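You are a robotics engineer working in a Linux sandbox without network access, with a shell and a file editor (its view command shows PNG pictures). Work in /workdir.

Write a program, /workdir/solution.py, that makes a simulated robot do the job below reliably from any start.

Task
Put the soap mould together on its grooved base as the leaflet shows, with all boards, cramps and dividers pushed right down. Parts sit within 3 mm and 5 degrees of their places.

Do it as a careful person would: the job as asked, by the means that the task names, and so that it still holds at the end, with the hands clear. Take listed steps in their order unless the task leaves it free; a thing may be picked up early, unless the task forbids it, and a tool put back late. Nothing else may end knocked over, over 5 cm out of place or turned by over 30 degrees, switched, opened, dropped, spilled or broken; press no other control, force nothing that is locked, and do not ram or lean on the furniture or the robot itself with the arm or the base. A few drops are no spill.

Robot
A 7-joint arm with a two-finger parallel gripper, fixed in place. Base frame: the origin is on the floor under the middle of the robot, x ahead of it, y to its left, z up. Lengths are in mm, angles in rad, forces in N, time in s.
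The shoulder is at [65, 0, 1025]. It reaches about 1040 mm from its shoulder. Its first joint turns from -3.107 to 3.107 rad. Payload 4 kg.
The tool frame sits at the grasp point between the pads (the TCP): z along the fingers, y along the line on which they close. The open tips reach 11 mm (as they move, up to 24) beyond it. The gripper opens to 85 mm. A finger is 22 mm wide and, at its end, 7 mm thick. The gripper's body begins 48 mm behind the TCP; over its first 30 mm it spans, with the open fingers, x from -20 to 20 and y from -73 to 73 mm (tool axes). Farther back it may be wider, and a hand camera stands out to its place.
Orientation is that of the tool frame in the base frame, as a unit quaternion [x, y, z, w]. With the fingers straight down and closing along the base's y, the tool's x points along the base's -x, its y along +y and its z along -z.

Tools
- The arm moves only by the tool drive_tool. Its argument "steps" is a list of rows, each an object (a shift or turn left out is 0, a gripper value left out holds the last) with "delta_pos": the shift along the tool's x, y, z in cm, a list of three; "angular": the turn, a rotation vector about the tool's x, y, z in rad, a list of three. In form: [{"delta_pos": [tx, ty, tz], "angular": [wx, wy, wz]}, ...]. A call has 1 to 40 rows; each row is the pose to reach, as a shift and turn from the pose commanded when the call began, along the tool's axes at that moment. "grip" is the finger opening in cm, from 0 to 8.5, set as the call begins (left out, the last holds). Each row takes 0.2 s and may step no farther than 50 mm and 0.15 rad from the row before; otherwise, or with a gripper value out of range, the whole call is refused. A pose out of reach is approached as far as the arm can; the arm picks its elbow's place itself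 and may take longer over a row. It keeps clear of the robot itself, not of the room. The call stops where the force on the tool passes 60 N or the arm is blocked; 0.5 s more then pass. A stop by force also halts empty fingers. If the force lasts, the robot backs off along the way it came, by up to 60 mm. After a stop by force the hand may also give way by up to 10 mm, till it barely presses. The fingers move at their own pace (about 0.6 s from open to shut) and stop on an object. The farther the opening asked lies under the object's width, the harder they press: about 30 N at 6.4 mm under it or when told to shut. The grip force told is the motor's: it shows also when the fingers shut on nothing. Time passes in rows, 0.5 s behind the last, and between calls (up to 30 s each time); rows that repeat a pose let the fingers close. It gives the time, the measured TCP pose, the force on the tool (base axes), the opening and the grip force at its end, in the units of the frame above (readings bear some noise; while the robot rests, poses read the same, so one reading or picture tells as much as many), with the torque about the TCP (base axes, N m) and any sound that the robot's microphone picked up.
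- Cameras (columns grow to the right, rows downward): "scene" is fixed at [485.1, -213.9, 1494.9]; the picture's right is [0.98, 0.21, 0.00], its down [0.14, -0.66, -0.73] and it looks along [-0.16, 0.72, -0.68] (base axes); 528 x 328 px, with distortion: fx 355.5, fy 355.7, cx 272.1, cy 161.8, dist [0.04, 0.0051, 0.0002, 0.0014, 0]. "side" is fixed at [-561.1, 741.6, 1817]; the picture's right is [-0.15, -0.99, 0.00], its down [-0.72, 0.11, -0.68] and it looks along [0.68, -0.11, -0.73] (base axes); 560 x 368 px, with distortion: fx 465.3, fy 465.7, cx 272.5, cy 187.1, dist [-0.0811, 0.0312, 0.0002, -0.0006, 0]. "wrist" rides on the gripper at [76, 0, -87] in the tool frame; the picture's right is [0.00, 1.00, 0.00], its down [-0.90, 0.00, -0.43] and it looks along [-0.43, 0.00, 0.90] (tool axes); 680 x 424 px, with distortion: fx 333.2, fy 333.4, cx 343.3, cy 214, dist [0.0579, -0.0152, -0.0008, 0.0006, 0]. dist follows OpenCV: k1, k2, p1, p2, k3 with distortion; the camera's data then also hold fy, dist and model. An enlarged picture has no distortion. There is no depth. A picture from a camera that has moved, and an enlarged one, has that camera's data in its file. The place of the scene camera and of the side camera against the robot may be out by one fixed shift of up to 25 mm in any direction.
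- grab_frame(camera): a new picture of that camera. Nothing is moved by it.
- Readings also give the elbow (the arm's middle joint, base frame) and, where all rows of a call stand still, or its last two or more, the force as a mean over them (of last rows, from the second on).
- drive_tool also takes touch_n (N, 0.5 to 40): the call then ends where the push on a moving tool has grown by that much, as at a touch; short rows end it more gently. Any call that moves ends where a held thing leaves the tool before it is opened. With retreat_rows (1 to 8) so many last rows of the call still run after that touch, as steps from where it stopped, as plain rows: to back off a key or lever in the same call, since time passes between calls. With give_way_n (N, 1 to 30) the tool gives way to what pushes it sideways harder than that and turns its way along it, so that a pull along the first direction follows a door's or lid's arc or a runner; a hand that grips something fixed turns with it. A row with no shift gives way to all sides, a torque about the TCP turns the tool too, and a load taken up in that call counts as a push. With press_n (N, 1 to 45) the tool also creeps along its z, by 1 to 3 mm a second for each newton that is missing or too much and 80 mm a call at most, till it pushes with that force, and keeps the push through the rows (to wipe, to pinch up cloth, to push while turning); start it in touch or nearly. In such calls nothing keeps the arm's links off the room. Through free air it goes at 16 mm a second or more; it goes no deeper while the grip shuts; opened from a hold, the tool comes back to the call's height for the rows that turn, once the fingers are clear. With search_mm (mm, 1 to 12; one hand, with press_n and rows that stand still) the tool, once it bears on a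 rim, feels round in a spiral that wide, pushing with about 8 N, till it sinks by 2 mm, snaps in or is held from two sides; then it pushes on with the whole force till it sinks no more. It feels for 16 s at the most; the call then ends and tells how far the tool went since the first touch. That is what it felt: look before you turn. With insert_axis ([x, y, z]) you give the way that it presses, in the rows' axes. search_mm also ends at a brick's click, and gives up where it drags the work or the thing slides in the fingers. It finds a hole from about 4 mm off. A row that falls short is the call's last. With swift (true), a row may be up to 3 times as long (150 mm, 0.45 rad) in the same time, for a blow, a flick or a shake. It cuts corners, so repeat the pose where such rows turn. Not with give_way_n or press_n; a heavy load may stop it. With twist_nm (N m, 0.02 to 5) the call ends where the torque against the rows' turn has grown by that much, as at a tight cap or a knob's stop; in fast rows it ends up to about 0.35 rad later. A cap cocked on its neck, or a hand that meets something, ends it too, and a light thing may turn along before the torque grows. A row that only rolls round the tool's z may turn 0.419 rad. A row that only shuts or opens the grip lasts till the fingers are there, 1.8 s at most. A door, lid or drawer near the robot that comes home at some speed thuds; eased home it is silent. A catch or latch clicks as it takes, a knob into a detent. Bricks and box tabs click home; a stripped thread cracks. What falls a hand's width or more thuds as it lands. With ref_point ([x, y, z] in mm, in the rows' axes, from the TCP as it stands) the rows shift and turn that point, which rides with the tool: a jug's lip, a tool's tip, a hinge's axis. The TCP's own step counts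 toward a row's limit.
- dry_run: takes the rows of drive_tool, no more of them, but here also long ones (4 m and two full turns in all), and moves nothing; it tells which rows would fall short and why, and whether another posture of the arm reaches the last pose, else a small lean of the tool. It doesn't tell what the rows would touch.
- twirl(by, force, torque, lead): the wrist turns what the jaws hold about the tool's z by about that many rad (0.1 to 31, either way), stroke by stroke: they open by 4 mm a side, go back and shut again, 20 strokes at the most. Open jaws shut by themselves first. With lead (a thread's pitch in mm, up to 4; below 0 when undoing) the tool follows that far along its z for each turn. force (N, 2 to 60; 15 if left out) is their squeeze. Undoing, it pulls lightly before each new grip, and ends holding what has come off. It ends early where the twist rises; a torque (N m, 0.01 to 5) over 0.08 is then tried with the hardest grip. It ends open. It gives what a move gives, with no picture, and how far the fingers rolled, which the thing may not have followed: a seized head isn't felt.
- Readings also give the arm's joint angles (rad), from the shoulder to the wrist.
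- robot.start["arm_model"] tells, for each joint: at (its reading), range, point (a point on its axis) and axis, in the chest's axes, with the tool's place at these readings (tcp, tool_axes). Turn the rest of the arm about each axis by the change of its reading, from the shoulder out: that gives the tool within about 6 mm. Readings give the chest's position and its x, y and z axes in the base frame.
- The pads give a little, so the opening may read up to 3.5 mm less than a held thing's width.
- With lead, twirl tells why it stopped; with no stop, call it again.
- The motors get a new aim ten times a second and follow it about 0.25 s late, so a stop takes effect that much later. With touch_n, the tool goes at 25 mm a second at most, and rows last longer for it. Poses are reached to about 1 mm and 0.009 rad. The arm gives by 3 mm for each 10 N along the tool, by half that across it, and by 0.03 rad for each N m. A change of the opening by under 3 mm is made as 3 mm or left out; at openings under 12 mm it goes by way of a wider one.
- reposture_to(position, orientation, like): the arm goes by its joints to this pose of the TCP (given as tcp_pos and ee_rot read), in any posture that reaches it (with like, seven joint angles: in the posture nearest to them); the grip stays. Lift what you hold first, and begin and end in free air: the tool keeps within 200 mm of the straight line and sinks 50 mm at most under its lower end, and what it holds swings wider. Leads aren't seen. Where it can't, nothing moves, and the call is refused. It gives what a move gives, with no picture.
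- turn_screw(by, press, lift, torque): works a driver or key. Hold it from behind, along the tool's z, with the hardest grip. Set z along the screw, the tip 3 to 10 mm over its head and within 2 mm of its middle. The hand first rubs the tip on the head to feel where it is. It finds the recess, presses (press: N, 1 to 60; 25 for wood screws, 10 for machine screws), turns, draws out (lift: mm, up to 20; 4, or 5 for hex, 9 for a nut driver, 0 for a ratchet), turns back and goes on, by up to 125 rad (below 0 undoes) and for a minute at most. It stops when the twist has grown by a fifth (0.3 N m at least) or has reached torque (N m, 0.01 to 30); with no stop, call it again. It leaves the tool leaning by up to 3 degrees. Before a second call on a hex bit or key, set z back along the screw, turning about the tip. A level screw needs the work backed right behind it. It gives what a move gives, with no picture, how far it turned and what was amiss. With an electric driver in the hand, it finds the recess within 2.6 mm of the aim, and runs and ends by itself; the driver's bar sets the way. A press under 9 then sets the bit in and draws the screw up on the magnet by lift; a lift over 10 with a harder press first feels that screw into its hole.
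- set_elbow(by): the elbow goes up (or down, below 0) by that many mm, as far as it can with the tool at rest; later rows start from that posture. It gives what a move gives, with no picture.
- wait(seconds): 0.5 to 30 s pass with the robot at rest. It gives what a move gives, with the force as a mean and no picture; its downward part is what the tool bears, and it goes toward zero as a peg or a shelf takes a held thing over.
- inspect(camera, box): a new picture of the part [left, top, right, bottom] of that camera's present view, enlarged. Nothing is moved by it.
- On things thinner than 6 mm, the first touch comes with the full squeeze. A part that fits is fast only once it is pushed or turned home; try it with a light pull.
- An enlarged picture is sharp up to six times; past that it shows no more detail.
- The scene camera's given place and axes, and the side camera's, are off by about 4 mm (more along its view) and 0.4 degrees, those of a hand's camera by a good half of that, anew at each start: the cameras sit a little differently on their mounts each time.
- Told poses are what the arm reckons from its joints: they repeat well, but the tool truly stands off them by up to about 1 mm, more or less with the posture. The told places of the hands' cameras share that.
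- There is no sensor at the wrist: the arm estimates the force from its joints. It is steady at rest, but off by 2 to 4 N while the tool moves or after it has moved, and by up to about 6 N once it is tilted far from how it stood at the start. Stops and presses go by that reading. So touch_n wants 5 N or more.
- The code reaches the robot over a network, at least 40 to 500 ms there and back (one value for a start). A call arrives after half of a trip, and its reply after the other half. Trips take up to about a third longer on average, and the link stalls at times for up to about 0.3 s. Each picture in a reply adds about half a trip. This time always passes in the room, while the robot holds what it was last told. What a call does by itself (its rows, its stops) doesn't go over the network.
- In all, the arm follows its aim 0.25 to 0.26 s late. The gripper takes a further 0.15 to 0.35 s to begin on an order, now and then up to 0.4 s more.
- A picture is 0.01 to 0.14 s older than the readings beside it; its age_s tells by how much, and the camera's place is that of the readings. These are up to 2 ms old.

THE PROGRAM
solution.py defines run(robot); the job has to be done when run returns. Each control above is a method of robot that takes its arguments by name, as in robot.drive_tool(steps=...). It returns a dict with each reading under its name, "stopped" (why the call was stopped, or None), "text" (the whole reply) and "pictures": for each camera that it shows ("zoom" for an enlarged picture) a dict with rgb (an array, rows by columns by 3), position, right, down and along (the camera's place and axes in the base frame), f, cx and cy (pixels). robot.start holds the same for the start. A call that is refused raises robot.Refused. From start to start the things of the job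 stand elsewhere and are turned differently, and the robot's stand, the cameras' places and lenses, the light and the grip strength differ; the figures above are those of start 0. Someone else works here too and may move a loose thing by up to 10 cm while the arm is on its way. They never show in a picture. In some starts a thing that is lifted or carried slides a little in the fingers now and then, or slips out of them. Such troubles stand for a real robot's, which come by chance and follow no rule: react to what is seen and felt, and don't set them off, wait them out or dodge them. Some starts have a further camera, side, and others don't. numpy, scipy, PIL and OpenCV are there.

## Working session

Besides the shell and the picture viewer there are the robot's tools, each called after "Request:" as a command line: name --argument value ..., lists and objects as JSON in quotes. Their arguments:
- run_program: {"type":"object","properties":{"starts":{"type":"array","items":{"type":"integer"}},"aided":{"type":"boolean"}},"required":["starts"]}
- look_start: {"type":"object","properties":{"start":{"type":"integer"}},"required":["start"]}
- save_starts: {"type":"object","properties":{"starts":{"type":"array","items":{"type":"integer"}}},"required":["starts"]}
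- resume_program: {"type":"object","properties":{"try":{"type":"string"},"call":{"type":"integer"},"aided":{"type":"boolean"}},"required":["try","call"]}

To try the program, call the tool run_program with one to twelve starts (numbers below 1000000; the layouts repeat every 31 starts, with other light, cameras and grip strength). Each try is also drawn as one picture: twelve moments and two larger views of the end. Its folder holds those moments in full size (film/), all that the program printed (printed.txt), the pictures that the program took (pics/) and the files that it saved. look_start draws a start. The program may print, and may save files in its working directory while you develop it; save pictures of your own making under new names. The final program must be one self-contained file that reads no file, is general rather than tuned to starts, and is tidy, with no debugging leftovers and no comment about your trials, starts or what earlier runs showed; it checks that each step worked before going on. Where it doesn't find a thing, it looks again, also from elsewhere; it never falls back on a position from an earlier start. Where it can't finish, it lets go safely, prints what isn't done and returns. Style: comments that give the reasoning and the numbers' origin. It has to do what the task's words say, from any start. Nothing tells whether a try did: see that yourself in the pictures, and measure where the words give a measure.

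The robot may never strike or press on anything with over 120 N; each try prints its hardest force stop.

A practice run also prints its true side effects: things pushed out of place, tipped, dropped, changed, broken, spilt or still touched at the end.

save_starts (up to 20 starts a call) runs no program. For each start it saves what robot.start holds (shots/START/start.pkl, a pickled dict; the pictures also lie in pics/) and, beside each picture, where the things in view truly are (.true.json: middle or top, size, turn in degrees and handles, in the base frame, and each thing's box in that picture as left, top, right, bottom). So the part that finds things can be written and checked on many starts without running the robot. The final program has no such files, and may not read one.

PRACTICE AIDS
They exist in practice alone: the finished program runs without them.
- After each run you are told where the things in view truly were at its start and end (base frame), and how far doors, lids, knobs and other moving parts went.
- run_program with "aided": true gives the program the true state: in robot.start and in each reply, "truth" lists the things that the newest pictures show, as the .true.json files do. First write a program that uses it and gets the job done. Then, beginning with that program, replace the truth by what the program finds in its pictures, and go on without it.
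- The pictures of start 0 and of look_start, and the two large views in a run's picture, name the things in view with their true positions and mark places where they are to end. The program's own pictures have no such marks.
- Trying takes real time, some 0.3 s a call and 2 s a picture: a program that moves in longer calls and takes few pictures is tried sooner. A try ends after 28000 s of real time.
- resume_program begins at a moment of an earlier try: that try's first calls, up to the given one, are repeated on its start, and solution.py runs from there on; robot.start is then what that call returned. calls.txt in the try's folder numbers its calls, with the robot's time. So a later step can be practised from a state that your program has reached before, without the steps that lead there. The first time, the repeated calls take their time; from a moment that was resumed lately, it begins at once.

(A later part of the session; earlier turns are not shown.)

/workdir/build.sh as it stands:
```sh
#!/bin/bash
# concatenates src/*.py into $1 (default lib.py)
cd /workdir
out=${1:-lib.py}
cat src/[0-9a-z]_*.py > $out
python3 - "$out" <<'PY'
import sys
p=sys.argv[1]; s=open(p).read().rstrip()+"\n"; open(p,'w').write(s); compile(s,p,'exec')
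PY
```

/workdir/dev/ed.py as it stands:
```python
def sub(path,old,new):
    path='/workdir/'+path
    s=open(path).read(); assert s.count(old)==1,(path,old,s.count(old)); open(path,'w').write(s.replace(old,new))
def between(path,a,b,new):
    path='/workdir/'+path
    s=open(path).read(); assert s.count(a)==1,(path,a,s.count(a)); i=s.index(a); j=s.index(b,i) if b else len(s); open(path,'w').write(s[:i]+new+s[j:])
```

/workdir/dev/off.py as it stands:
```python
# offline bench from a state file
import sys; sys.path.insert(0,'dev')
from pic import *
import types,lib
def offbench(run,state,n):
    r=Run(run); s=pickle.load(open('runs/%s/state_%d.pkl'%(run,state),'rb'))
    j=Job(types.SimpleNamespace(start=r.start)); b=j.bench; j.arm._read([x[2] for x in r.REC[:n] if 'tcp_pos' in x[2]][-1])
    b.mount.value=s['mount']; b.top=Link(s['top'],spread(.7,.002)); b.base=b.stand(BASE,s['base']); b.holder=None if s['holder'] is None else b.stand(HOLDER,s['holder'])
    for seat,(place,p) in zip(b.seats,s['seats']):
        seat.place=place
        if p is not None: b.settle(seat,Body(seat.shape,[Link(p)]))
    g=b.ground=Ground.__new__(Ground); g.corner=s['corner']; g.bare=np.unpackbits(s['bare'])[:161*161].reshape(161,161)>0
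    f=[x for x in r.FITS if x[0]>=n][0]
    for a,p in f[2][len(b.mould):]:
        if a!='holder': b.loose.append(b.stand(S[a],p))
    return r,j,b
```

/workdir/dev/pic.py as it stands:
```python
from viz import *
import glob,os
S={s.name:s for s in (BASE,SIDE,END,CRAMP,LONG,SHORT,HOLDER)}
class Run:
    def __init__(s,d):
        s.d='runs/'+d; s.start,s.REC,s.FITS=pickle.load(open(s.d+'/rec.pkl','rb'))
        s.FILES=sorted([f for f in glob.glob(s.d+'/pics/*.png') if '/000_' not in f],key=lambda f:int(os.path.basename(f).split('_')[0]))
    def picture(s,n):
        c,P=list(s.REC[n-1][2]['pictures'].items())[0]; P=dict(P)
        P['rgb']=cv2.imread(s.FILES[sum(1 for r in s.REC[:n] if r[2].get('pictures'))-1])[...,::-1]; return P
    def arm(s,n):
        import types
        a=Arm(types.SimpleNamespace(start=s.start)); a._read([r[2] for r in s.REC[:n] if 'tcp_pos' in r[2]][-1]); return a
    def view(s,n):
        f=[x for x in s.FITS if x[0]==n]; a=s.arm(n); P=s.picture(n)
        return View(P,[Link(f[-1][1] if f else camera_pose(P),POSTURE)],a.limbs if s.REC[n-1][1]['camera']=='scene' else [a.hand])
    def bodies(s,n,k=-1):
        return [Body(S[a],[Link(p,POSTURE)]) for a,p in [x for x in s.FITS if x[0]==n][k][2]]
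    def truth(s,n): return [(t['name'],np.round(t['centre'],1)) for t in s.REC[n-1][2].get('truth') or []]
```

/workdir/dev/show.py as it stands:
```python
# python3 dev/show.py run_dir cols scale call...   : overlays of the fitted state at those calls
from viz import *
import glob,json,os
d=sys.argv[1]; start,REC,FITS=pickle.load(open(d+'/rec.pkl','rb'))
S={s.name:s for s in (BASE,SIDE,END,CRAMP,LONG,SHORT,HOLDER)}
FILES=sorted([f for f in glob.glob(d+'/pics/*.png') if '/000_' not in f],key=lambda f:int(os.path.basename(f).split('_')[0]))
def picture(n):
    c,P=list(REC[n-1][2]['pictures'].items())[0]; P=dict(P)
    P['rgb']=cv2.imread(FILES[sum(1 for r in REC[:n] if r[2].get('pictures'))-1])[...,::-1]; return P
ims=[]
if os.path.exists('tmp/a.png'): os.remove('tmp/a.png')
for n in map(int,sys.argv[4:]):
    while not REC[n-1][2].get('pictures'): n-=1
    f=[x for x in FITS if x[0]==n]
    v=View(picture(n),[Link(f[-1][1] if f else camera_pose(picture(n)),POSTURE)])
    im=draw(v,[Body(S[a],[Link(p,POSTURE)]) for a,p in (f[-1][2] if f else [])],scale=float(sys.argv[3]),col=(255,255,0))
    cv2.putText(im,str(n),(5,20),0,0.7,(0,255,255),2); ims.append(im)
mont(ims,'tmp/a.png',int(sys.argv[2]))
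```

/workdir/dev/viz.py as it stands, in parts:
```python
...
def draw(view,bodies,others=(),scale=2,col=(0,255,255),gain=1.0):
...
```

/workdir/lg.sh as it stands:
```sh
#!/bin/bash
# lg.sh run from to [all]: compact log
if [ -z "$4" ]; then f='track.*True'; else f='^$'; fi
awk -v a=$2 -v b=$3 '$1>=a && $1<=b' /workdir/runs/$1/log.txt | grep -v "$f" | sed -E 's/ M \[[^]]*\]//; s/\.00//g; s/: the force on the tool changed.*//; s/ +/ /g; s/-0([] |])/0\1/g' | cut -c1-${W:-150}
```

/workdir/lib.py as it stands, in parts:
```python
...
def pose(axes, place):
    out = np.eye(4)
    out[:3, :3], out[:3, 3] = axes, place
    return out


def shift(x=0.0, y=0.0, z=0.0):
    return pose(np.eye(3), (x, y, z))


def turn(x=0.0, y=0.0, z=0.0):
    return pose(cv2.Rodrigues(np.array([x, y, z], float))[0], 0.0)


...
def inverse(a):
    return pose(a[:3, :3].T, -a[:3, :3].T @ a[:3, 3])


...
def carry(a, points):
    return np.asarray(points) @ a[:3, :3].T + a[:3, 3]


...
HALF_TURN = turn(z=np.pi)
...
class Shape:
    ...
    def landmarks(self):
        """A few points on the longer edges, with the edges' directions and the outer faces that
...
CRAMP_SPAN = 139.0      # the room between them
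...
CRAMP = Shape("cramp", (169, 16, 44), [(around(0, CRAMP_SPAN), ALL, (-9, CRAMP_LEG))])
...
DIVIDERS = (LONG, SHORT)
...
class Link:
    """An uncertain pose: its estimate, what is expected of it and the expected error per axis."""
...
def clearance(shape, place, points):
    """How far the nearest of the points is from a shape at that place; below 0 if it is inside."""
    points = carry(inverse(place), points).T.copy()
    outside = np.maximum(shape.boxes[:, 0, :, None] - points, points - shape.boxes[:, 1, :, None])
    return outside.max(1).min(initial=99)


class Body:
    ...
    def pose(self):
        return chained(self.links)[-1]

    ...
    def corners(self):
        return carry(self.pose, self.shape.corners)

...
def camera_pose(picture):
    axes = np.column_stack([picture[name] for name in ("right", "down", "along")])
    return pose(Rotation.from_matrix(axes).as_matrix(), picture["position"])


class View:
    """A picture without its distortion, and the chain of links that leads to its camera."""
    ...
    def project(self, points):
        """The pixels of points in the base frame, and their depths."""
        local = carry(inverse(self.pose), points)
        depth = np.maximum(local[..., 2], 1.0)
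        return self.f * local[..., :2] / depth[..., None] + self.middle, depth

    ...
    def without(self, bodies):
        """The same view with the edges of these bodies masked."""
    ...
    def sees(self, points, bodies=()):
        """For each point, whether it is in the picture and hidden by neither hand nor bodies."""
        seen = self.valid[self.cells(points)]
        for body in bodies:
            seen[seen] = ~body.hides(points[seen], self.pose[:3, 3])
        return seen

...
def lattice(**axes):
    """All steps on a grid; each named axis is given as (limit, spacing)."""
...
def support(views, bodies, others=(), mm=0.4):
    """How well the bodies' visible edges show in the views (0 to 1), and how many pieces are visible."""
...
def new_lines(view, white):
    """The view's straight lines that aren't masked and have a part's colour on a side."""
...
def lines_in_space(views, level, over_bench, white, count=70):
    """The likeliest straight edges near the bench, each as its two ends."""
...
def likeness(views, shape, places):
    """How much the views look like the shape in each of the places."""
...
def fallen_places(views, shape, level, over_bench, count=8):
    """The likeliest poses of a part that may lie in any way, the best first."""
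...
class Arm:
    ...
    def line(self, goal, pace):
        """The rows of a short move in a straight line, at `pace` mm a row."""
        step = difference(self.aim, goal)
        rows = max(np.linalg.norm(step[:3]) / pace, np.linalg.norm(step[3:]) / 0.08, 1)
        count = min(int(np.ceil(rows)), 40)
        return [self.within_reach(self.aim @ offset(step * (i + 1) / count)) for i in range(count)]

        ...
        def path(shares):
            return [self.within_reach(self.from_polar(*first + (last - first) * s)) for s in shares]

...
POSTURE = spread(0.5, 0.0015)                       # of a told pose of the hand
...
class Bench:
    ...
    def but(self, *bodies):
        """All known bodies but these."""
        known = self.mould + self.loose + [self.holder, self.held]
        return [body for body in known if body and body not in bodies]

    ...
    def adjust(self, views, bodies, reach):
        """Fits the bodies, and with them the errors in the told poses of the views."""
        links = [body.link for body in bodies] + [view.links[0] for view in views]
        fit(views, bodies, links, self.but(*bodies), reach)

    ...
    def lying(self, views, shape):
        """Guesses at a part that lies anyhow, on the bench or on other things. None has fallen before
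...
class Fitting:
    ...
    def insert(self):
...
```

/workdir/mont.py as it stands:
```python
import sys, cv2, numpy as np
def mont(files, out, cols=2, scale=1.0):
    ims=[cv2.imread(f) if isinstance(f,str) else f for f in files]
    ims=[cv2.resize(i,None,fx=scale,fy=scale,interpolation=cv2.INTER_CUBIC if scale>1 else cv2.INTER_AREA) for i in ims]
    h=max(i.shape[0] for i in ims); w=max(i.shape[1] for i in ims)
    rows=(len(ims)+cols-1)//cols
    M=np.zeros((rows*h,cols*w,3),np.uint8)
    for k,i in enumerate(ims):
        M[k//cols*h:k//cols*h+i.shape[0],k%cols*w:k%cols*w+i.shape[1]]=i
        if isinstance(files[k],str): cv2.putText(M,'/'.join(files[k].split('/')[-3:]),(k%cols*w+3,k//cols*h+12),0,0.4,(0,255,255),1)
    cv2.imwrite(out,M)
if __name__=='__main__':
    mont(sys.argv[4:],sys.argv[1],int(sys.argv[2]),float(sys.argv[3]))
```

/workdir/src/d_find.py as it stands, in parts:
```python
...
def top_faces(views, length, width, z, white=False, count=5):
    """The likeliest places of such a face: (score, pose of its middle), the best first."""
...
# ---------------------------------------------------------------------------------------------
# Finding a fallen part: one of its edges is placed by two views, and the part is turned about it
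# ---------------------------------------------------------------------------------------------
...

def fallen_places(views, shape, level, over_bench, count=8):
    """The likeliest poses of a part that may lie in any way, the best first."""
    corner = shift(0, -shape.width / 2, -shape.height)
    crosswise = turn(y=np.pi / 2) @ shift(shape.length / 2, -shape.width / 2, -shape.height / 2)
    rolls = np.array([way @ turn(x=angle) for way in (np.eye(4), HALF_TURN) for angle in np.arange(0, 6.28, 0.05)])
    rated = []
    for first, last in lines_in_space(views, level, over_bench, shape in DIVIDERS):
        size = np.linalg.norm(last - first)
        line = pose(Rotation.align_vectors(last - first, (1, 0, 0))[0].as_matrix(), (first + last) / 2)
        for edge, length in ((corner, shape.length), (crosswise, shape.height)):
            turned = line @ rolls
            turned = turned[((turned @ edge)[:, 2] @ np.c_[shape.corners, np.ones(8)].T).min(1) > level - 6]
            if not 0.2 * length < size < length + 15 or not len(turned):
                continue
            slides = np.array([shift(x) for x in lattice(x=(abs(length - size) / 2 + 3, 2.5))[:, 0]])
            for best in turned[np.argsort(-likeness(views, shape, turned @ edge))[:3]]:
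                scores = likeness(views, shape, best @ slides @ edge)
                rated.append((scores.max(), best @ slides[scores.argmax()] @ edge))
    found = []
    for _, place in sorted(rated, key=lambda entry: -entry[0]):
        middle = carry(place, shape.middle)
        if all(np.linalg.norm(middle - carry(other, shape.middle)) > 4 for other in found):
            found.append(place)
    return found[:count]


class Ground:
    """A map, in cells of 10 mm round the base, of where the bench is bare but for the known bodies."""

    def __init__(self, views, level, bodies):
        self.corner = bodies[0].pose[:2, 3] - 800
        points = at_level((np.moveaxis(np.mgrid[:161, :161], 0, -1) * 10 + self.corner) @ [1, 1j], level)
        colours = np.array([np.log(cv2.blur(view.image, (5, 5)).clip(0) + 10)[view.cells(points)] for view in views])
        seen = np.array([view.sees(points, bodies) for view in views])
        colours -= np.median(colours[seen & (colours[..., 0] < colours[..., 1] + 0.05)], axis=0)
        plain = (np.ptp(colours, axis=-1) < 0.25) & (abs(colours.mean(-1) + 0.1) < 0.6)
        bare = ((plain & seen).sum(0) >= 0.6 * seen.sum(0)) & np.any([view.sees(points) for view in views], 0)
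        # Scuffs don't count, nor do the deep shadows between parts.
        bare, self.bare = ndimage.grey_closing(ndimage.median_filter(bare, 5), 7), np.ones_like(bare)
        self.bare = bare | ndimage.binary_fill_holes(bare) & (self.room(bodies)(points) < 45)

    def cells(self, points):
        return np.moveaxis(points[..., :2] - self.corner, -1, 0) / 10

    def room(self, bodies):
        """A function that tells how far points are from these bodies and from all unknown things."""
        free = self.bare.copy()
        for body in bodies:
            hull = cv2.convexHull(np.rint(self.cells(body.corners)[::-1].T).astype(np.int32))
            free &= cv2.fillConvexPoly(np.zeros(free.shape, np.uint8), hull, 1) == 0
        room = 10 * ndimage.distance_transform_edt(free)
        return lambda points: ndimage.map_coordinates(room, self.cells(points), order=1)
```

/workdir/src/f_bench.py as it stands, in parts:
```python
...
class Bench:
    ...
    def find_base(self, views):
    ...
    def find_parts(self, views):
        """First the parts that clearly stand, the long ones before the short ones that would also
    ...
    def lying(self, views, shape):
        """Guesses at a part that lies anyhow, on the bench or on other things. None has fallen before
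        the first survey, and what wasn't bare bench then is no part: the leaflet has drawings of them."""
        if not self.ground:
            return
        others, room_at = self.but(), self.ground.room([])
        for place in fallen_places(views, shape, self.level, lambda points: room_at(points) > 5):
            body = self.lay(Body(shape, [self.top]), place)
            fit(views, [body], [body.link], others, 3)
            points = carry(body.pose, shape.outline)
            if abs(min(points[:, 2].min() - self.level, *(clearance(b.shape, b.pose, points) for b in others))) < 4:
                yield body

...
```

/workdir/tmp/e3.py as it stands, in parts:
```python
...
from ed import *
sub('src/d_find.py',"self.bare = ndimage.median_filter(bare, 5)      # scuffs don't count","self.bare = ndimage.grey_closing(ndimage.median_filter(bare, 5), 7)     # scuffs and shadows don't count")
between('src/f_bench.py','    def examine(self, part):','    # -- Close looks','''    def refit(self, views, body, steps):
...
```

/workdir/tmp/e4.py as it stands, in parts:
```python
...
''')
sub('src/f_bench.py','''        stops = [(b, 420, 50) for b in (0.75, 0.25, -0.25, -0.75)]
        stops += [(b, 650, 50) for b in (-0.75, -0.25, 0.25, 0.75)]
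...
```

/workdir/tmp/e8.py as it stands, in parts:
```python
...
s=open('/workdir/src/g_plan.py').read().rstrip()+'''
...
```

```bash
cd /workdir && cat dev/viz.py | head -60; cat > dev/t110.py <<'E'
import sys; sys.path.insert(0,'dev')
from off import *
r,j,b=offbench('040_start110',244,276)
print([p.shape.name for p in b.loose], [s.name for s in b.missing], b.level)
ns=[n for n in range(245,277) if r.REC[n-1][0]=='grab_frame']
views=[]
for n in ns:
    v=r.view(n); views.append(v)
    print(n, [x[0] for x in r.FITS if x[0]==n], np.round(v.project(np.array([452,7,745.]))[0]), v.sees(np.array([[452,7,745.]])))
E
python3 dev/t110.py; W=200 ./lg.sh 040_start110 244 280 all | tail -70
```

```text
import sys; sys.path.insert(0,'/workdir')
from lib import *
from mont import mont
import pickle
SH={'grooved mould base':(BASE,0),'long mould side':(SIDE,0),'short mould end':(END,90),'dark wooden cramp':(CRAMP,90),'long white divider':(LONG,0),'short white divider':(SHORT,90)}
def true_pose(t):
    s,a=SH[t['name']]
    return s, shift(t['centre'][0],t['centre'][1],t['foot_top_z'][0])@turn(z=np.radians(t['yaw']+a))
def draw(view,bodies,others=(),scale=2,col=(0,255,255),gain=1.0):
    im=cv2.resize(np.clip(view.image*gain,0,255).astype(np.uint8)[...,::-1],None,fx=scale,fy=scale,interpolation=cv2.INTER_CUBIC).copy()
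    for b in bodies:
        for e in carry(b.pose,b.shape.edges):
            px=view.project(e)[0]; n=int(np.clip(np.linalg.norm(px[1]-px[0])*scale/5,2,600))
            P=e[0]+(e[1]-e[0])*np.linspace(0,1,n)[:,None]
            ok=view.sees(P,list(bodies)+list(others))
            for u,v in (view.project(P[ok])[0]+0.5)*scale-0.5:
                im[int(round(v)),int(round(u))]=col
    return im
TOLD_MOUNT=pose(Rotation.from_matrix(np.array([[0,-.9027,-.4303],[1,0,0],[0,-.4303,.9027]])).as_matrix(),(75.5,0.3,-87.4))
def wrist_views(L,mount):
    views=[];hands=[]
    for l in L:
        P=l['pic']
        if 'dist' in P:
            cam=camera_pose(P); hand=Link(cam@inverse(TOLD_MOUNT),spread(0.3,0.001)); hands.append(hand)
        views.append(View(P,[hand,mount,Link(inverse(cam)@camera_pose(P),spread(1,1))]))
    return views,hands
['long divider', 'short divider', 'short divider', 'short divider', 'cramp'] [] 737.3012266515655
247 [] [523. 319.] [ True]
249 [] [387. 261.] [False]
251 [] [241. 274.] [ True]
254 [] [121. 359.] [ True]
256 [] [121. 534.] [False]
258 [] [241. 449.] [False]
260 [] [389. 433.] [False]
262 [] [523. 492.] [False]
264 [] [ 68. 552.] [False]
266 [] [176. 415.] [False]
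268 [] [314. 365.] [False]
270 [] [458. 386.] [False]
272 [] [590. 500.] [False]
274 [] [571. 642.] [False]
276 [] [474. 559.] [False]
 244 307.7 drive [0 0 -45|0 0 0]x6 F [0.1 -0.3 -2.2] w 0.0 
 245 309.9 drive [-147.98 2.10 -150.55|2 -2 1]x8 F [-0.7 -0.4 -2.5] w 0.0 
 246 313.5 drive [66.54 -80.13 -108.52|126 1172 707]x15 F [1.3 1.0 0.6] w 0.0 
 248 315.9 drive [-46.41 201.28 -22.07|-215 0 451]x8 F [1.0 0.8 -0.2] w 0.0 
 250 318.5 drive [-46.41 201.25 -22.13|-215 0 451]x8 F [1.2 0.7 0.2] w 0.0 
 252 322.0 repos {'position': [457.4651472265037, -136.30896104162676, 1105.0597384158448], 'like': [-0.3305583731185613, -0.04795706533927013, 0.0, 1.8114983350520448, 0020287492152155258, 0.93874938
 253 324.2 drive [-59.02 200.32 5.91|-210 7 450]x8 F [1.4 1.0 -0.5] w 0.0 
 255 326.8 drive [207.60 0.05 99.01|0 0 0]x9 F [1.6 1.6 -0.2] w 0.0 
 257 329.7 drive [-71.82 -310.72 -34.25|215 0 -451]x11 F [0.5 0.8 0.1] w 0.0 
 259 332.7 drive [-71.74 -311.28 -33.94|215 0 -451]x11 F [1.9 1.1 0.6] w 0.0 
 261 335.7 drive [-71.06 -311.17 -32.99|215 0 -451]x11 F [2.7 0.5 -0.2] w 0.0 
 263 348.0 drive [-725.28 538.87 -346.20|-796 0 1670]x31 F [0.8 0.2 -0.4] w 0.0 
 265 351.0 drive [-89.43 -315.27 -42.92|258 0 -542]x11 F [1.4 -0.5 -0.4] w 0.0 
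 267 353.8 drive [-61.88 -268.48 -29.51|215 0 -451]x10 F [1.0 0.7 0.3] w 0.0 
 269 356.6 drive [-61.88 -268.05 -29.51|215 0 -451]x10 F [1.7 1.5 0.2] w 0.0 
 271 359.6 drive [-86.97 -316.31 -42.10|258 0 -540]x11 F [1.9 0.3 1.0] w 0.0 
 273 362.2 drive [195.40 78.03 93.02|-43 0 90]x9 F [2.2 1.3 -0.1] w 0.0 
 275 365.6 drive [-71.67 340.20 -33.43|-194 0 411]x12 F [2.3 1.0 -0.6] w 0.0 
 276 365.6 SURVEY level 737.3 mount [0.24 -0.17 2.15|-3 1 -3] [('base', [612.0, 77.0, 737.0], 87), ('long divider', [535.0, -187.0, 745.0], -174), ('short divider', [544.0, -276.0, 745.0], 6), ('short
 276 365.6 TROUBLE a cramp is not to be found
 276 365.6 CAUGHT Trouble a cramp is not to be found
 277 378.5 drive [0 0 0|0 0 0]x3 F [2.2 1.0 -0.5] w 0.0 
 278 380.3 drive [0 0 -45|0 0 0]x6 F [1.9 -0.6 1.2] w 0.0 
 279 384.1 drive [-382.60 -222.21 -137.22|240 0 -505]x16 F [1.1 1.6 0.3] w 0.0 
```

```bash
cd /workdir && cat > dev/t110.py <<'E'
import sys; sys.path.insert(0,'dev')
from off import *
st=int(sys.argv[1]); end=int(sys.argv[2])
r,j,b=offbench('040_start110',st,end)
b.loose=[p for p in b.loose if p.shape is not CRAMP]
ns=[n for n in range(st+1,end+1) if r.REC[n-1][0]=='grab_frame']
views=[]
for n in ns:
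    v=r.view(n); v.links=[Link(v.pose@inverse(b.mount.expected)@b.mount.value,POSTURE)]; views.append(v)
b.adjust(views,b.but(),2)
mv=[v.without(b.but()) for v in views]
room=b.ground.room([])
print('room',room(np.array([[452,7,745.]])))
L=lines_in_space(mv,b.level,lambda p:room(p)>5,False)
for l in L:
    if np.linalg.norm(l.mean(0)-[452,7,745])<110: print(np.round(l).tolist())
print(len(L))
P=fallen_places(mv,CRAMP,b.level,lambda p:room(p)>5)
for p in P: print(np.round(carry(p,CRAMP.middle)),np.round(p[2,:3],2),likeness(mv,CRAMP,p[None]))
B=list(b.lying(mv,CRAMP))
for x in B: print('lying',np.round(carry(x.pose,CRAMP.middle)),np.round(x.pose[2,:3],2),support(mv,[x],b.but(),0.5))
ims=[]
for v in mv[:4]:
    im=draw(v,B[:1],b.but(),3)
    for s in new_lines(v,False): cv2.line(im,tuple(np.int32(s[0]*3+1)),tuple(np.int32(s[1]*3+1)),(255,0,255),1)
    c=np.clip(v.project(np.array([452,7,745.]))[0],(100,70),(580,354)).astype(int)*3
    ims.append(im[c[1]-210:c[1]+210,c[0]-300:c[0]+300])
cv2.imwrite('tmp/a.png',np.vstack([np.hstack(ims[:2]),np.hstack(ims[2:])]))
E
python3 dev/t110.py 244 276
```

```text
room [69.99964591]
[[427.0, 7.0, 753.0], [457.0, 140.0, 752.0]]
[[429.0, 12.0, 745.0], [458.0, 136.0, 745.0]]
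[[430.0, 9.0, 742.0], [459.0, 135.0, 745.0]]
[[447.0, 92.0, 755.0], [458.0, 141.0, 756.0]]
70
[676.  -4. 777.] [-0.03  0.07 -1.  ] [0.62211867]
[675.  -2. 793.] [ 0.06  0.18 -0.98] [0.58353203]
[676.  -7. 793.] [ 0.06  0.13 -0.99] [0.5823638]
[679.  -9. 779.] [-0.03 -0.08 -1.  ] [0.56445357]
[466. 768. 759.] [-0.03  0.47 -0.88] [0.51730868]
[609. 701. 826.] [ 0.01 -0.59  0.81] [0.53498776]
[622. 226. 800.] [-0.08 -0.18  0.98] [0.51778774]
[606. 193. 802.] [0.   0.96 0.27] [0.51279253]
```

View /workdir/tmp/a.png

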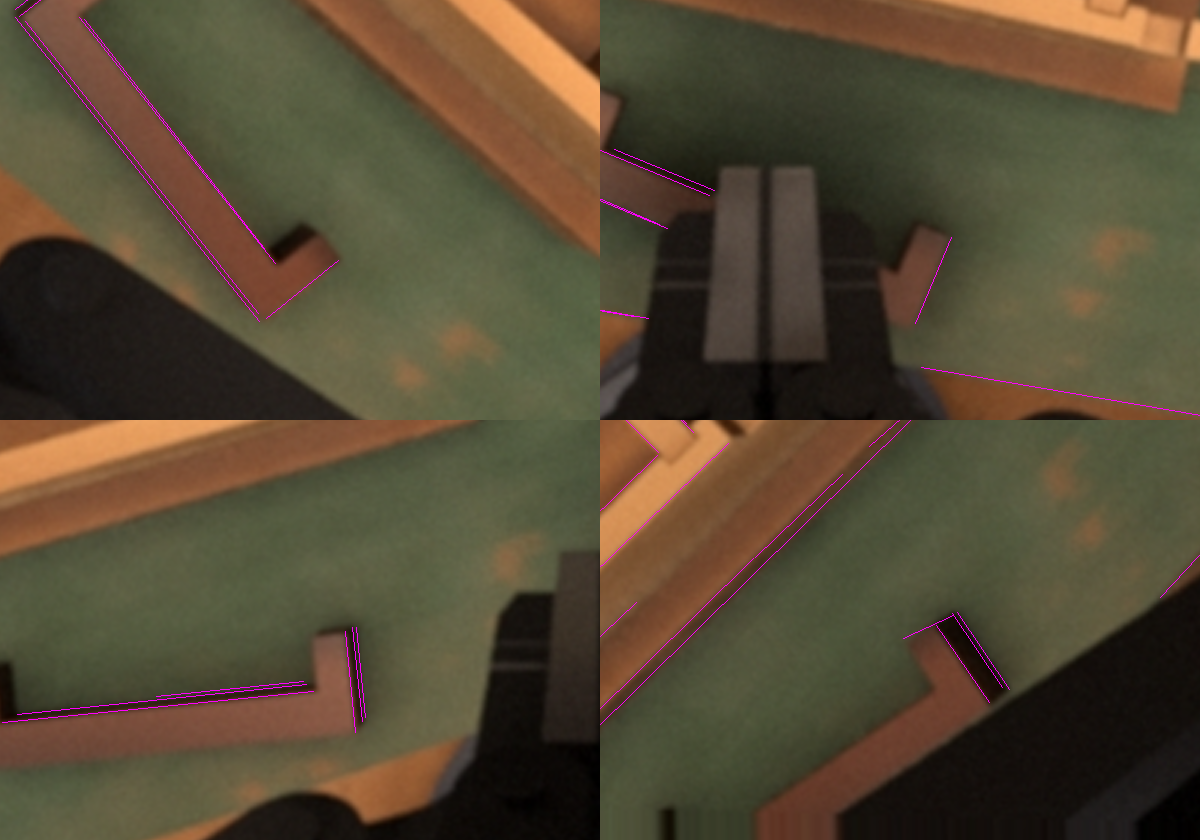

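```bash
cd /workdir && W=220 ./lg.sh 040_start110 390 442 all | cut -c1-230 | head -60; python3 dev/show.py runs/040_start110 3 0.8 247 254 393 396 400 403
```

```text
 391 614.0 drive [-397.88 155.83 -78.50|-233 0 491]x15 F [2.3 1.7 0.0] w 0.0 
 394 616.7 drive [-57.85 185.71 -27.61|-286 0 600]x9 F [1.9 1.8 -0.1] w 0.0 
 397 616.7 EXAMINE cramp True [443.5 73.1 745.6] up [ 0. -1. 0.] miss None
 397 616.7 SURVEY level 737.3 mount [0.24 -0.17 2.15|-3 1 -3] [('base', [612.0, 77.0, 737.0], 87), ('long divider', [535.0, -187.0, 745.0], 6), ('short divider', [549.0, -321.0, 745.0], -174), ('short divider', [539.0, -
 397 616.7 PICK cramp [464.9 68.3 745.6] x 0.0 pitch -0.78 depth 13.0 roll 0
 398 621.5 drive [12.91 0 -27.08|0 0 0]x6 F [2.4 1.8 0.4] w 0.0 
 399 628.8 drive [-13.08 -179.78 166.65|-260 -976 -1554]x33 {'grip': 3.1} F [1.0 -1.1 -1.5] w 30.7 
 401 628.8 track cramp True 0.77/23 0.74/34 [0.55 -1.03 -0.84|-6 -7 -4] top[0.19 -0.34 0.37|0 1 -1]
 402 631.0 drive [36.01 0.60 56.53|-3 -4 9]x5 F [0.0 -0.4 -1.3] w 30.7 
 404 631.0 track cramp False 0.09/34 0.02/22 [0 0 0|0 0 0] top[0.19 -0.34 0.37|0 1 -1]
 404 631.0 TROUBLE the cramp is no longer where it was
 404 631.0 CAUGHT Trouble the cramp is no longer where it was
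 405 633.3 drive [0 0 0|0 0 0]x3 F [0.0 -0.4 -1.3] w 30.7 
 406 635.1 drive [0 0 -45|0 0 0]x6 F [-0.4 -0.3 -3.1] w 30.7 
 407 637.5 drive [-161.37 2.02 -163.56|-1 3 -2]x9 F [-0.3 -0.8 -2.0] w 30.7 
 408 641.2 drive [54.92 -90.63 -97.14|122 1176 684]x15 F [1.2 0.8 -0.8] w 30.7 
 410 643.5 drive [-46.41 201.36 -22.26|-215 0 451]x8 F [0.9 1.7 0.6] w 30.7 
 412 645.9 drive [-46.41 201.36 -22.13|-215 0 451]x8 F [1.6 -0.1 -0.1] w 30.7 
 414 649.9 repos {'position': [460.72050811840063, -126.78041632236045, 1104.5067502500096], 'like': [-0.31151144231637296, -0.05052023514451487, 0.0, 1.8178670173617528, -08124007845905315, 0.9299087793961874, 0.0111807
 415 652.1 drive [-60.08 200.68 4.23|-217 2 455]x8 F [0.9 0.8 -1.2] w 30.7 
 417 654.7 drive [207.60 0 98.65|0 0 0]x9 F [1.2 1.0 -0.2] w 30.7 
 419 657.6 drive [-71.67 -311.63 -34.25|215 0 -451]x11 F [1.7 0.4 -0.9] w 30.7 
 421 660.6 drive [-71.82 -311.55 -33.76|215 0 -451]x11 F [2.4 0.6 -0.5] w 30.7 
 423 663.6 drive [-72.14 -311.63 -34.18|215 0 -451]x11 F [2.3 1.5 -0.7] w 30.7 
 425 677.6 drive [-726.35 538.33 -346.17|-797 -1 1670]x31 F [0.6 0.4 -1.2] w 30.7 
 427 680.6 drive [-88.08 -316.20 -42.67|258 0 -542]x11 F [0.5 0.4 -0.2] w 30.7 
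 429 683.4 drive [-61.88 -268.48 -29.51|215 0 -451]x10 F [2.1 0.9 -1.1] w 30.7 
 431 686.2 drive [-61.88 -268.48 -29.51|215 0 -451]x10 F [1.3 -0.1 -0.4] w 30.7 
 433 689.2 drive [-88.29 -316.07 -41.88|258 0 -542]x11 F [0.9 1.7 -0.4] w 30.7 
 435 691.8 drive [195.02 77.87 93.02|-43 0 90]x9 F [0.3 0.7 -1.2] w 30.7 
 437 694.8 drive [-70.17 339.27 -33.43|-194 0 406]x11 F [1.9 0.8 0.3] w 30.7 
 438 694.8 SURVEY level 737.0 mount [0.24 -0.17 2.15|-3 1 -3] [('base', [612.0, 77.0, 737.0], 87), ('long divider', [535.0, -187.0, 745.0], -174), ('short divider', [549.0, -321.0, 745.0], -174), ('short divider', [539.0
 438 694.8 TROUBLE a cramp is not to be found
 438 694.8 CAUGHT Trouble a cramp is not to be found
 439 709.2 drive [0 0 0|0 0 0]x3 F [1.7 0.7 0.6] w 30.7 
 440 711.0 drive [0 0 -45|0 0 0]x6 F [1.5 1.5 -0.8] w 30.7 
 441 714.4 drive [-362.05 -181.50 -127.66|192 0 -403]x14 F [0.8 1.7 -0.3] w 30.7 
```

```bash
cd /workdir && cat dev/show.py; sed -n 388,406p runs/040_start110/calls.txt; python3 dev/show.py runs/040_start110 3 0.8 247 254 400 401 403 404
```

```text
# python3 dev/show.py run_dir cols scale call...   : overlays of the fitted state at those calls
from viz import *
import glob,json,os
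d=sys.argv[1]; start,REC,FITS=pickle.load(open(d+'/rec.pkl','rb'))
S={s.name:s for s in (BASE,SIDE,END,CRAMP,LONG,SHORT,HOLDER)}
FILES=sorted([f for f in glob.glob(d+'/pics/*.png') if '/000_' not in f],key=lambda f:int(os.path.basename(f).split('_')[0]))
def picture(n):
    c,P=list(REC[n-1][2]['pictures'].items())[0]; P=dict(P)
    P['rgb']=cv2.imread(FILES[sum(1 for r in REC[:n] if r[2].get('pictures'))-1])[...,::-1]; return P
ims=[]
if os.path.exists('tmp/a.png'): os.remove('tmp/a.png')
for n in map(int,sys.argv[4:]):
    while not REC[n-1][2].get('pictures'): n-=1
    f=[x for x in FITS if x[0]==n]
    v=View(picture(n),[Link(f[-1][1] if f else camera_pose(picture(n)),POSTURE)])
    im=draw(v,[Body(S[a],[Link(p,POSTURE)]) for a,p in (f[-1][2] if f else [])],scale=float(sys.argv[3]),col=(255,255,0))
    cv2.putText(im,str(n),(5,20),0,0.7,(0,255,255),2); ims.append(im)
mont(ims,'tmp/a.png',int(sys.argv[2]))
388 602.0 s grab_frame
389 604.9 s drive_tool
390 605.0 s grab_frame
391 614.0 s drive_tool
392 614.1 s grab_frame
393 614.3 s inspect
394 616.7 s drive_tool
395 616.9 s grab_frame
396 617.0 s inspect
397 617.2 s inspect
398 621.5 s drive_tool
399 628.8 s drive_tool
400 628.9 s grab_frame
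401 629.2 s inspect
402 631.0 s drive_tool
403 631.1 s grab_frame
404 631.3 s inspect
405 633.3 s drive_tool
406 635.1 s drive_tool
```

View /workdir/tmp/a.png

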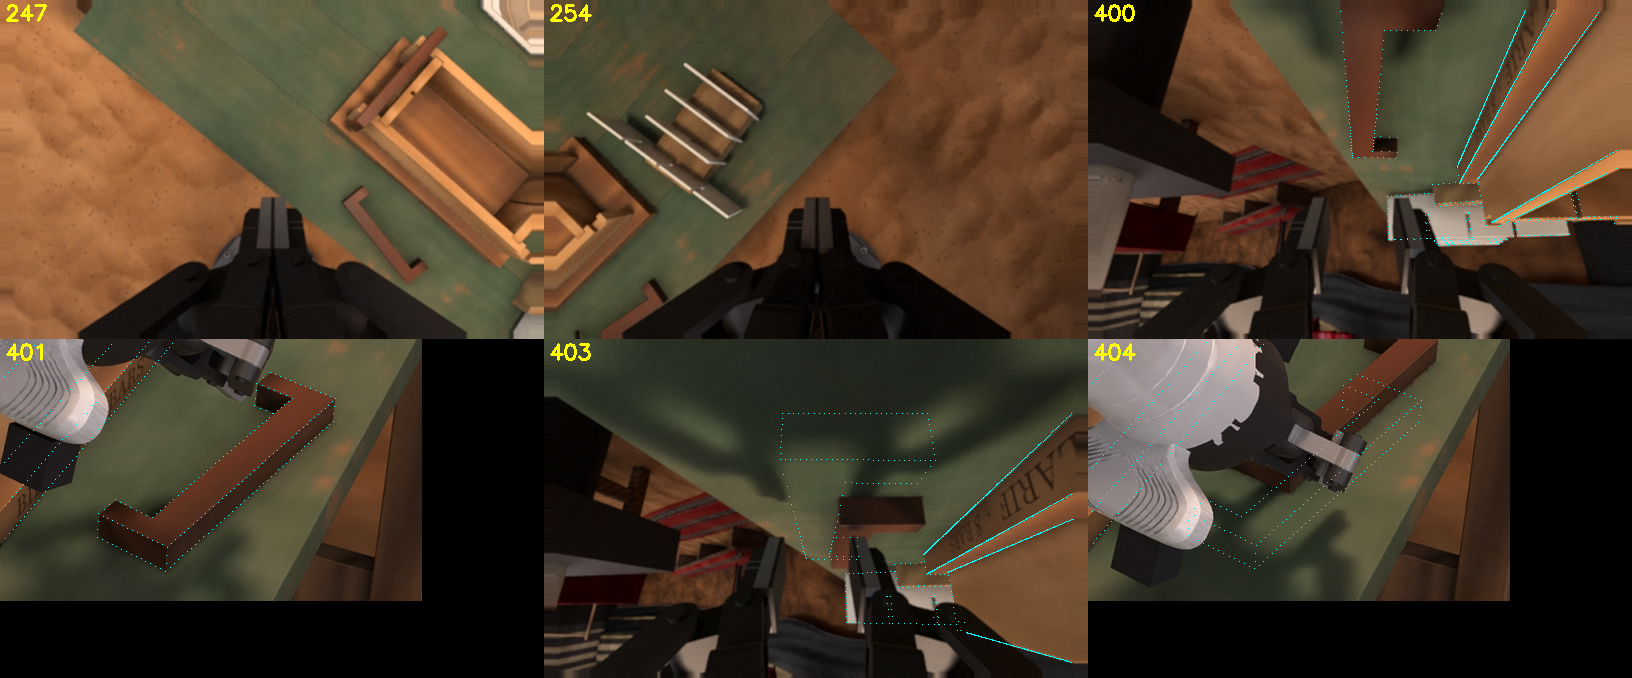

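```bash
cd /workdir && cp -r src bak/src_040 && cp lib.py bak/lib_040.py && cat dev/ed.py && cat dev/harness.py && ls runs | tail -80 | tr '\n' ' ' && ls runs/0[34]*/state_* | wc -l
```

```text
def sub(path,old,new):
    path='/workdir/'+path
    s=open(path).read(); assert s.count(old)==1,(path,old,s.count(old)); open(path,'w').write(s.replace(old,new))
def between(path,a,b,new):
    path='/workdir/'+path
    s=open(path).read(); assert s.count(a)==1,(path,a,s.count(a)); i=s.index(a); j=s.index(b,i) if b else len(s); open(path,'w').write(s[:i]+new+s[j:])


# ======== dev harness (not part of the final program) ========
import pickle as _pk, traceback as _tb, time as _time
_LOG=open('log.txt','w'); _REC=[]; _ST={'t':0.0,'n':0}; _FITS=[]
def _log(*a):
    print('%4d %6.1f'%(_ST['n'],_ST['t']),*a,file=_LOG,flush=True)
def _f(v): 
    v=np.asarray(v,float)
    if v.shape==(6,): return '[%.2f %.2f %.2f|%.0f %.0f %.0f]'%(*v[:3],*v[3:]*1000)
    return '['+' '.join('%.1f'%x for x in v)+']'
class _Robot:
    def __init__(s,r):
        s._r=r; s.start=dict(r.start); s.Refused=r.Refused
        if 'arm_model' not in s.start or 'scene' not in s.start.get('pictures',{}):
            _ST['resumed']=True; s.start.update(r.wait(seconds=0.5)); s.start.setdefault('arm_model',{'point':[[60,0,0],[60,0,0]]})
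            s.start['pictures']={c:s.grab_frame(camera=c)['pictures'][c] for c in ('scene','wrist')}
    def __getattr__(s,name):
        fn=getattr(s._r,name)
        def call(**kw):
            r=fn(**kw); _ST['n']+=1; _ST['t']=r.get('time_s',_ST['t'])
            _REC.append((name,kw,{k:(v if k!='pictures' else {c:{a:b for a,b in p.items() if a!='rgb'} for c,p in v.items()}) for k,v in r.items()}))
            if r.get('truth'): _ST['truth']=r['truth']
            if 'tcp_pos' in r:
                extra=[l for l in r['text'].split('\n') if l and l.split(':')[0] not in r and not l.startswith('joints allow')]+[str(r[k]) for k in r if 'sound' in k or 'heard' in k]
                st=kw.get('steps'); d=_f(np.r_[np.array(st[-1]['delta_pos'])*10,st[-1]['angular']])+'x%d'%len(st) if st else ''
                _log('   ',name[:5],d,{k:round(v,1) if isinstance(v,float) else v for k,v in kw.items() if k not in('steps','insert_axis')} or '','F',_f(r['ft_force']),'M',r['moment'],'w',r['grip_width'],(r['stopped'] or '')[:60],*[e[:150] for e in extra if e!=r['stopped']])
            return r
        return call
def _wrap(cls,name,after=None,before=None):
    fn=getattr(cls,name)
    def w(self,*a,**k):
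        if before: before(self,*a,**k)
        out=fn(self,*a,**k)
        if after: after(self,out,*a,**k)
        return out
    setattr(cls,name,w)
_init=Trouble.__init__
def _ti(self,*a): _log('TROUBLE',*a); _ST.setdefault('troubles',[]).append('%d:%s'%(_ST['n'],a[0].replace('the arm stopped (stopped in ','').replace('the ','')[:40])); _init(self,*a)
Trouble.__init__=_ti
def _tracked(b,out,view,bodies,*a,**k):
    s=' '.join('%.2f/%.0f'%support([v],bodies,b.but(*bodies)) for v in view); l=bodies[0].link
    _log('  track',bodies[0].shape.name,'held' if bodies[0] is b.held else '',out,s,_f(difference(_ST['before'],l.value)),'' if bodies[0] is b.held else 'top'+_f(difference(b.top.expected,b.top.value)))
    for i,v in enumerate(view): _FITS.append((_ST['n']-len(view)+1+i,v.pose,[(x.shape.name,x.pose) for x in b.but()]))
_wrap(Bench,'track',_tracked,lambda b,view,bodies,*a,**k:_ST.update(before=bodies[0].link.value))
_NAMES={'grooved mould base':BASE,'long mould side':SIDE,'short mould end':END,'dark wooden cramp':CRAMP,'long white divider':LONG,'short white divider':SHORT}
def _miss(body):
    c=carry(body.pose,(0,0,body.shape.height/2))
    d=[np.array(t['centre'])-c for t in _ST.get('truth',[]) if _NAMES.get(t['name']) is body.shape]
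    return min(d,key=np.linalg.norm) if d else None
def _held(b,out,*a):
    x,y=_miss(b.held),_miss(b.base)
    if x is not None and y is not None:
        e=(x-y)@b.held.pose[:3,:3]; _log('  track truth-est',_f(e),'BAD' if abs(e).max()>1.6 else 'True')
_wrap(Bench,'see_held',_held)
def _surveyed(b,out,*a,**k):
    _log('SURVEY level %.1f'%b.level,'mount',_f(difference(b.mount.expected,b.mount.value)),[(x.shape.name,x.pose[:3,3].round().tolist(),round(np.degrees(heading(x.pose)))) for x in b.but(b.held,*b.seated)],'seated',len(b.seated))
_wrap(Bench,'survey',_surveyed)
_wrap(Job,'pick',before=lambda j,part,g:_log('PICK',part.shape.name,_f(part.pose[:3,3]),'x',g.x,'pitch %.2f'%g.pitch,'depth',g.depth,'roll %.2f'%g.at_pick(j.arm,part.pose)[2]))
def _seats(j): return ' '.join(_f(difference(j.bench.base.pose@s.place,s.part.pose)) for st in j.steps for s in st if s.part)
_wrap(Job,'put',None,lambda j,seat,*a:_log('PUT',seat.shape.name,_f(seat.place[:3,3])))
def _proud(b,out,views,seat):
    x,y=_miss(seat.part),_miss(b.base)
    _log(' proud',seat.shape.name,_f(out),'%.2f'%support(views,[seat.part],b.but(seat.part))[0],'truth-est %.1f'%(x-y)[2] if x is not None and y is not None else '')
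    if out.max()>RIGHT_DOWN: _ST.setdefault('troubles',[]).append('%d:proud %s'%(_ST['n'],seat.shape.name[-7:]))
_wrap(Bench,'see_seated',_proud)
def _where(j,z):
    m=carry(inverse(j.aim(z))@j.part.pose,j.part.shape.feet)-j.part.shape.feet
    return 'x %.1f y %.1f %.1f z %.1f %.1f'%(m[0,0],*m[:,1],*m[:,2])
_wrap(Fitting,'line_up',lambda j,out,z:_log(' lined %.0f'%z,_where(j,z)))
def _sunk(j,out,z,*a):
    _log(' sunk %.0f'%z,_where(j,z),'F',_f(j.arm.force@j.part.pose[:3,:3]),'lag %.1f'%j.arm.lag,'' if out else 'MISS')
    if not out: _ST.setdefault('troubles',[]).append('%d:%s@%.0f'%(_ST['n'],j.part.shape.name[-7:],z))
_wrap(Fitting,'sink',_sunk)
_wrap(Bench,'place_scene_camera',lambda b,out:_log('SCENE',_f(difference(b.scene.links[1].expected,b.scene.links[1].value))))
_wrap(Job,'succeeds',lambda j,out,*a:out or _log('CAUGHT',type(j.trouble).__name__,j.trouble) or (isinstance(j.trouble,Trouble) or _ST.setdefault('troubles',[]).append('%d:REFUSED %s'%(_ST['n'],str(j.trouble)[:60]))))
_wrap(Job,'set_down',None,lambda j,place,**k:_log('SETDOWN',_f(place[:3,3]),'up',_f(place[2,:3]),'polar',_f(j.arm.polar(j.bench.tool_for(place)).tolist()+[0])) or _ST.setdefault('troubles',[]).append('%d:down%d'%(_ST['n'],abs(place[2,:3]).argmax())))
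_wrap(Job,'let_go',lambda j,part:_log(' let go, up',np.round(part.pose[2,:3],3),'low %.1f'%(part.corners[:,2].min()-j.bench.level)))
_wrap(Bench,'examine',lambda b,out,part:_log('EXAMINE',part.shape.name,out,_f(part.corners.mean(0)),'up',np.round(part.pose[2,:3],2),'miss',_miss(part)))
_wrap(Job,'drag',None,lambda j,part,way:_log('DRAG',_f(part.corners.mean(0)),_f(way)) or _ST.setdefault('troubles',[]).append('%d:drag'%_ST['n']))
_wrap(Job,'__init__',lambda j,*a:_ST.update(job=j))
_run=run
def run(robot):
    t=_time.time()
    try: _run(_Robot(robot))
    except Exception: print(_tb.format_exc()[-160:]); _log(_tb.format_exc())
    finally:
        _pk.dump((robot.start,_REC,_FITS),open('rec.pkl','wb'))
        print('real %.0f s'%(_time.time()-t),_ST.get('troubles',''))
_wrap(Bench,'place_scene_camera',lambda b,out:_pk.dump((b.ground.bare,b.ground.corner,[x.corners for x in b.but()],b.arm.shoulder),open('ground.pkl','wb')))
def _dump(b):
    if b.scene: _pk.dump(dict(mount=b.mount.value,top=b.top.value,base=b.base.pose,holder=b.holder and b.holder.pose,seats=[(s.place,s.part and s.part.pose) for s in b.seats],bare=np.packbits(b.ground.bare),corner=b.ground.corner,shoulder=b.arm.shoulder,scene=b.scene.pose),open('state_%d.pkl'%_ST['n'],'wb'))
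_wrap(Bench,'survey',None,_dump)
_STATE=None
def _restore(j,*a):
    if not(_STATE and _ST.get('resumed')): return
    import base64; s=_pk.loads(base64.b64decode(_STATE)); b=j.bench; j.arm.shoulder=s['shoulder']
    b.mount.value=s['mount']; b.top=Link(s['top'],spread(.7,.002)); b.base=b.stand(BASE,s['base']); b.holder=None if s['holder'] is None else b.stand(HOLDER,s['holder'])
    for seat,(place,p) in zip(b.seats,s['seats']):
        seat.place=place
        if p is not None: b.settle(seat,Body(seat.shape,[Link(p)]))
    g=b.ground=Ground.__new__(Ground); g.corner=s['corner']; g.bare=np.unpackbits(s['bare'])[:161*161].reshape(161,161)>0
    b.scene=View(j.arm.robot.start['pictures']['scene'],[b.top,Link(inverse(b.top.value)@s['scene'],spread(15,.007))],j.arm.limbs)
_wrap(Job,'__init__',_restore)
026_start6 026_start9 027_start0 027_start1 027_start2 027_start3 027_start5 027_start6 028_start21 028_start6 029_start12 029_start2 029_start21 029_start5 029_start6 029_start9 030_start6 031_start9 032_start6 033_start35 033_start38 033_start42 033_start44 033_start48 033_start52 033_start53 033_start55 033_start56 033_start58 033_start59 033_start60 034_start53 035_start0 035_start10 035_start12 035_start15 035_start2 035_start3 035_start4 035_start6 036_start10 036_start15 036_start2 036_start3 036_start4 036_start6 037_start10 037_start15 037_start2 037_start3 037_start4 037_start6 038_start10 038_start17 038_start22 038_start24 038_start25 038_start27 038_start28 038_start29 039_start31 039_start32 039_start33 039_start34 039_start36 039_start37 039_start39 039_start40 040_start100 040_start101 040_start102 040_start103 040_start104 040_start105 040_start106 040_start107 040_start108 040_start109 040_start110 040_start111 248
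```

```bash
cd /workdir && cat > tmp/e.py <<'E'
import sys; sys.path.insert(0,'dev')
from ed import *
between('src/d_find.py','def fallen_places(','class Ground','''def flat_places(views, shape, level):
    """Poses of a part that lies flat on the bench. With the height known, one view is enough."""
    core = shape.core
    toppled = shift(0, core.height / 2 - shape.height, -shape.width / 2) @ turn(x=-np.pi / 2)
    for _, face in top_faces(views, core.length, core.height, level + shape.width, shape in DIVIDERS):
        yield from (face @ toppled, face @ HALF_TURN @ toppled)


def leaning_places(views, shape, level, over_bench):
    """Poses of a part that may lie in any way: it is turned about an edge, and then slid along it."""
    corner = shift(0, -shape.width / 2, -shape.height)
    crosswise = turn(y=np.pi / 2) @ shift(shape.length / 2, -shape.width / 2, -shape.height / 2)
    edges = [(corner, shape.length), (crosswise, shape.height)]
    if shape is CRAMP:
        edges.append((corner @ shift(z=shape.core.height), CRAMP_SPAN))
    rolls = np.array([way @ turn(x=angle) for way in (np.eye(4), HALF_TURN) for angle in np.arange(0, 6.28, 0.05)])
    for first, last in lines_in_space(views, level, over_bench, shape in DIVIDERS):
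        size = np.linalg.norm(last - first)
        line = pose(Rotation.align_vectors(last - first, (1, 0, 0))[0].as_matrix(), (first + last) / 2)
        for edge, length in edges:
            turned = line @ rolls
            turned = turned[((turned @ edge)[:, 2] @ np.c_[shape.corners, np.ones(8)].T).min(1) > level - 6]
            if 0.2 * length < size < length + 15 and len(turned):
                slides = np.array([shift(x) for x in lattice(x=(abs(length - size) / 2 + 3, 2.5))[:, 0]])
                for best in turned[np.argsort(-likeness(views, shape, turned @ edge))[:3]]:
                    yield best @ slides[likeness(views, shape, best @ slides @ edge).argmax()] @ edge


def fallen_places(views, shape, level, over_bench, others, count=8):
    """The likeliest poses of a fallen part outside the other bodies, the best first."""
    places = [*flat_places(views, shape, level), *leaning_places(views, shape, level, over_bench)]
    found = []
    for place in sorted(places, key=lambda place: -likeness(views, shape, place[None])[0]):
        middle, inside = carry(place, shape.middle), carry(place, shape.landmarks[-1])
        if (len(found) < count and over_bench(middle[None])
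                and all(np.linalg.norm(middle - carry(other, shape.middle)) > 4 for other in found)
                and all(clearance(body.shape, body.pose, inside) > -2 for body in others)):
            found.append(place)
    return found


''')
sub('src/d_find.py','# Finding a fallen part: one of its edges is placed by two views, and the part is turned about it','# Finding a fallen part: by its face if it lies flat, else by one of its edges, placed by two views')
sub('src/f_bench.py','lambda points: room_at(points) > 5):','lambda points: room_at(points) > 5, others):')
E
python3 tmp/e.py && ./build.sh && cat > dev/refind.py <<'E'
# replay the finder on recorded surveys: python3 dev/refind.py 'glob' 
import sys; sys.path.insert(0,'dev')
from off import *
import re,time
def cases(pat):
    for d in sorted(glob.glob('runs/'+pat)):
        if not os.path.exists(d+'/log.txt'): continue
        log=open(d+'/log.txt').read().split('\n')
        for st in sorted(int(re.findall(r'state_(\d+)',f)[0]) for f in glob.glob(d+'/state_*.pkl')):
            yield d[5:],st,log
for run,st,log in cases(sys.argv[1]):
    try: r,j,b=offbench(run,st,1)
    except Exception as e: print(run,st,'skip',e); continue
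    b.loose=[]
    after=[l for l in log if l[:4].strip().isdigit() and int(l[:4])>st and ('SURVEY' in l or 'EXAMINE' in l)]
    if not after: continue
    end=int(after[0][:4]); ex=[]
    for l in after:
        if 'SURVEY' in l: break
        ex.append(l[20:].split(' up')[0])
    ns=[n for n in range(st+1,end+1) if r.REC[n-1][0]=='grab_frame' and (n==len(r.REC) or r.REC[n][0]!='inspect')][:8]
    views=[]
    for n in ns:
        P=r.picture(n); a=r.arm(n); views.append(View(P,[Link(camera_pose(P)@inverse(b.mount.expected),POSTURE),b.mount],[a.hand]))
    t=time.time()
    if not b.find_base(views): print(run,st,'no base'); continue
    b.find_parts(views)
    print(run,st,'%.0fs'%(time.time()-t),'missing',[s.name for s in b.missing],[(p.shape.name,p.corners.mean(0).round().tolist(),'%.2f/%.0f'%support(views,[p],b.but(p),.5)) for p in b.loose if p in b.fallen],'|',ex,flush=True)
E
sed -i 's/j.arm._read(\[x\[2\] for x in r.REC\[:n\]/j.arm._read([x[2] for x in r.REC[:max(n,state)]/' dev/off.py; OMP_NUM_THREADS=1 timeout 550 python3 dev/refind.py '040_start110'
```

```text
040_start110 203 6s missing [] [('cramp', [440.0, 73.0, 745.0], '0.76/62')] | ['cramp True [440.2 73.8 744.4]']
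040_start110 244 6s missing [] [('cramp', [444.0, 73.0, 744.0], '0.74/53')] | []
040_start110 278 6s missing ['cramp'] [] | []
040_start110 310 7s missing [] [('cramp', [444.0, 73.0, 745.0], '0.74/57')] | []
040_start110 342 7s missing [] [('cramp', [444.0, 73.0, 745.0], '0.72/55')] | []
040_start110 374 6s missing ['cramp'] [] | ['cramp True [443.5 73.1 745.6]']
040_start110 406 8s missing ['cramp'] [] | []
040_start110 440 7s missing ['cramp'] [] | []
040_start110 472 7s missing [] [('cramp', [451.0, 7.0, 746.0], '0.77/23')] | []
040_start110 504 7s missing ['cramp'] [] | []
040_start110 536 7s missing ['cramp'] [] | []
040_start110 568 8s missing ['cramp'] [] | []
040_start110 600 8s missing [] [('cramp', [452.0, 6.0, 744.0], '0.71/39')] | []
040_start110 633 7s missing ['cramp'] [] | []
040_start110 666 7s missing ['cramp'] [] | []
```

```bash
cd /workdir && python3 dev/show.py runs/040_start110 4 0.6 280 282 284 287 409 411 413 416 442 444 446 449
```

```text
(no output)
```

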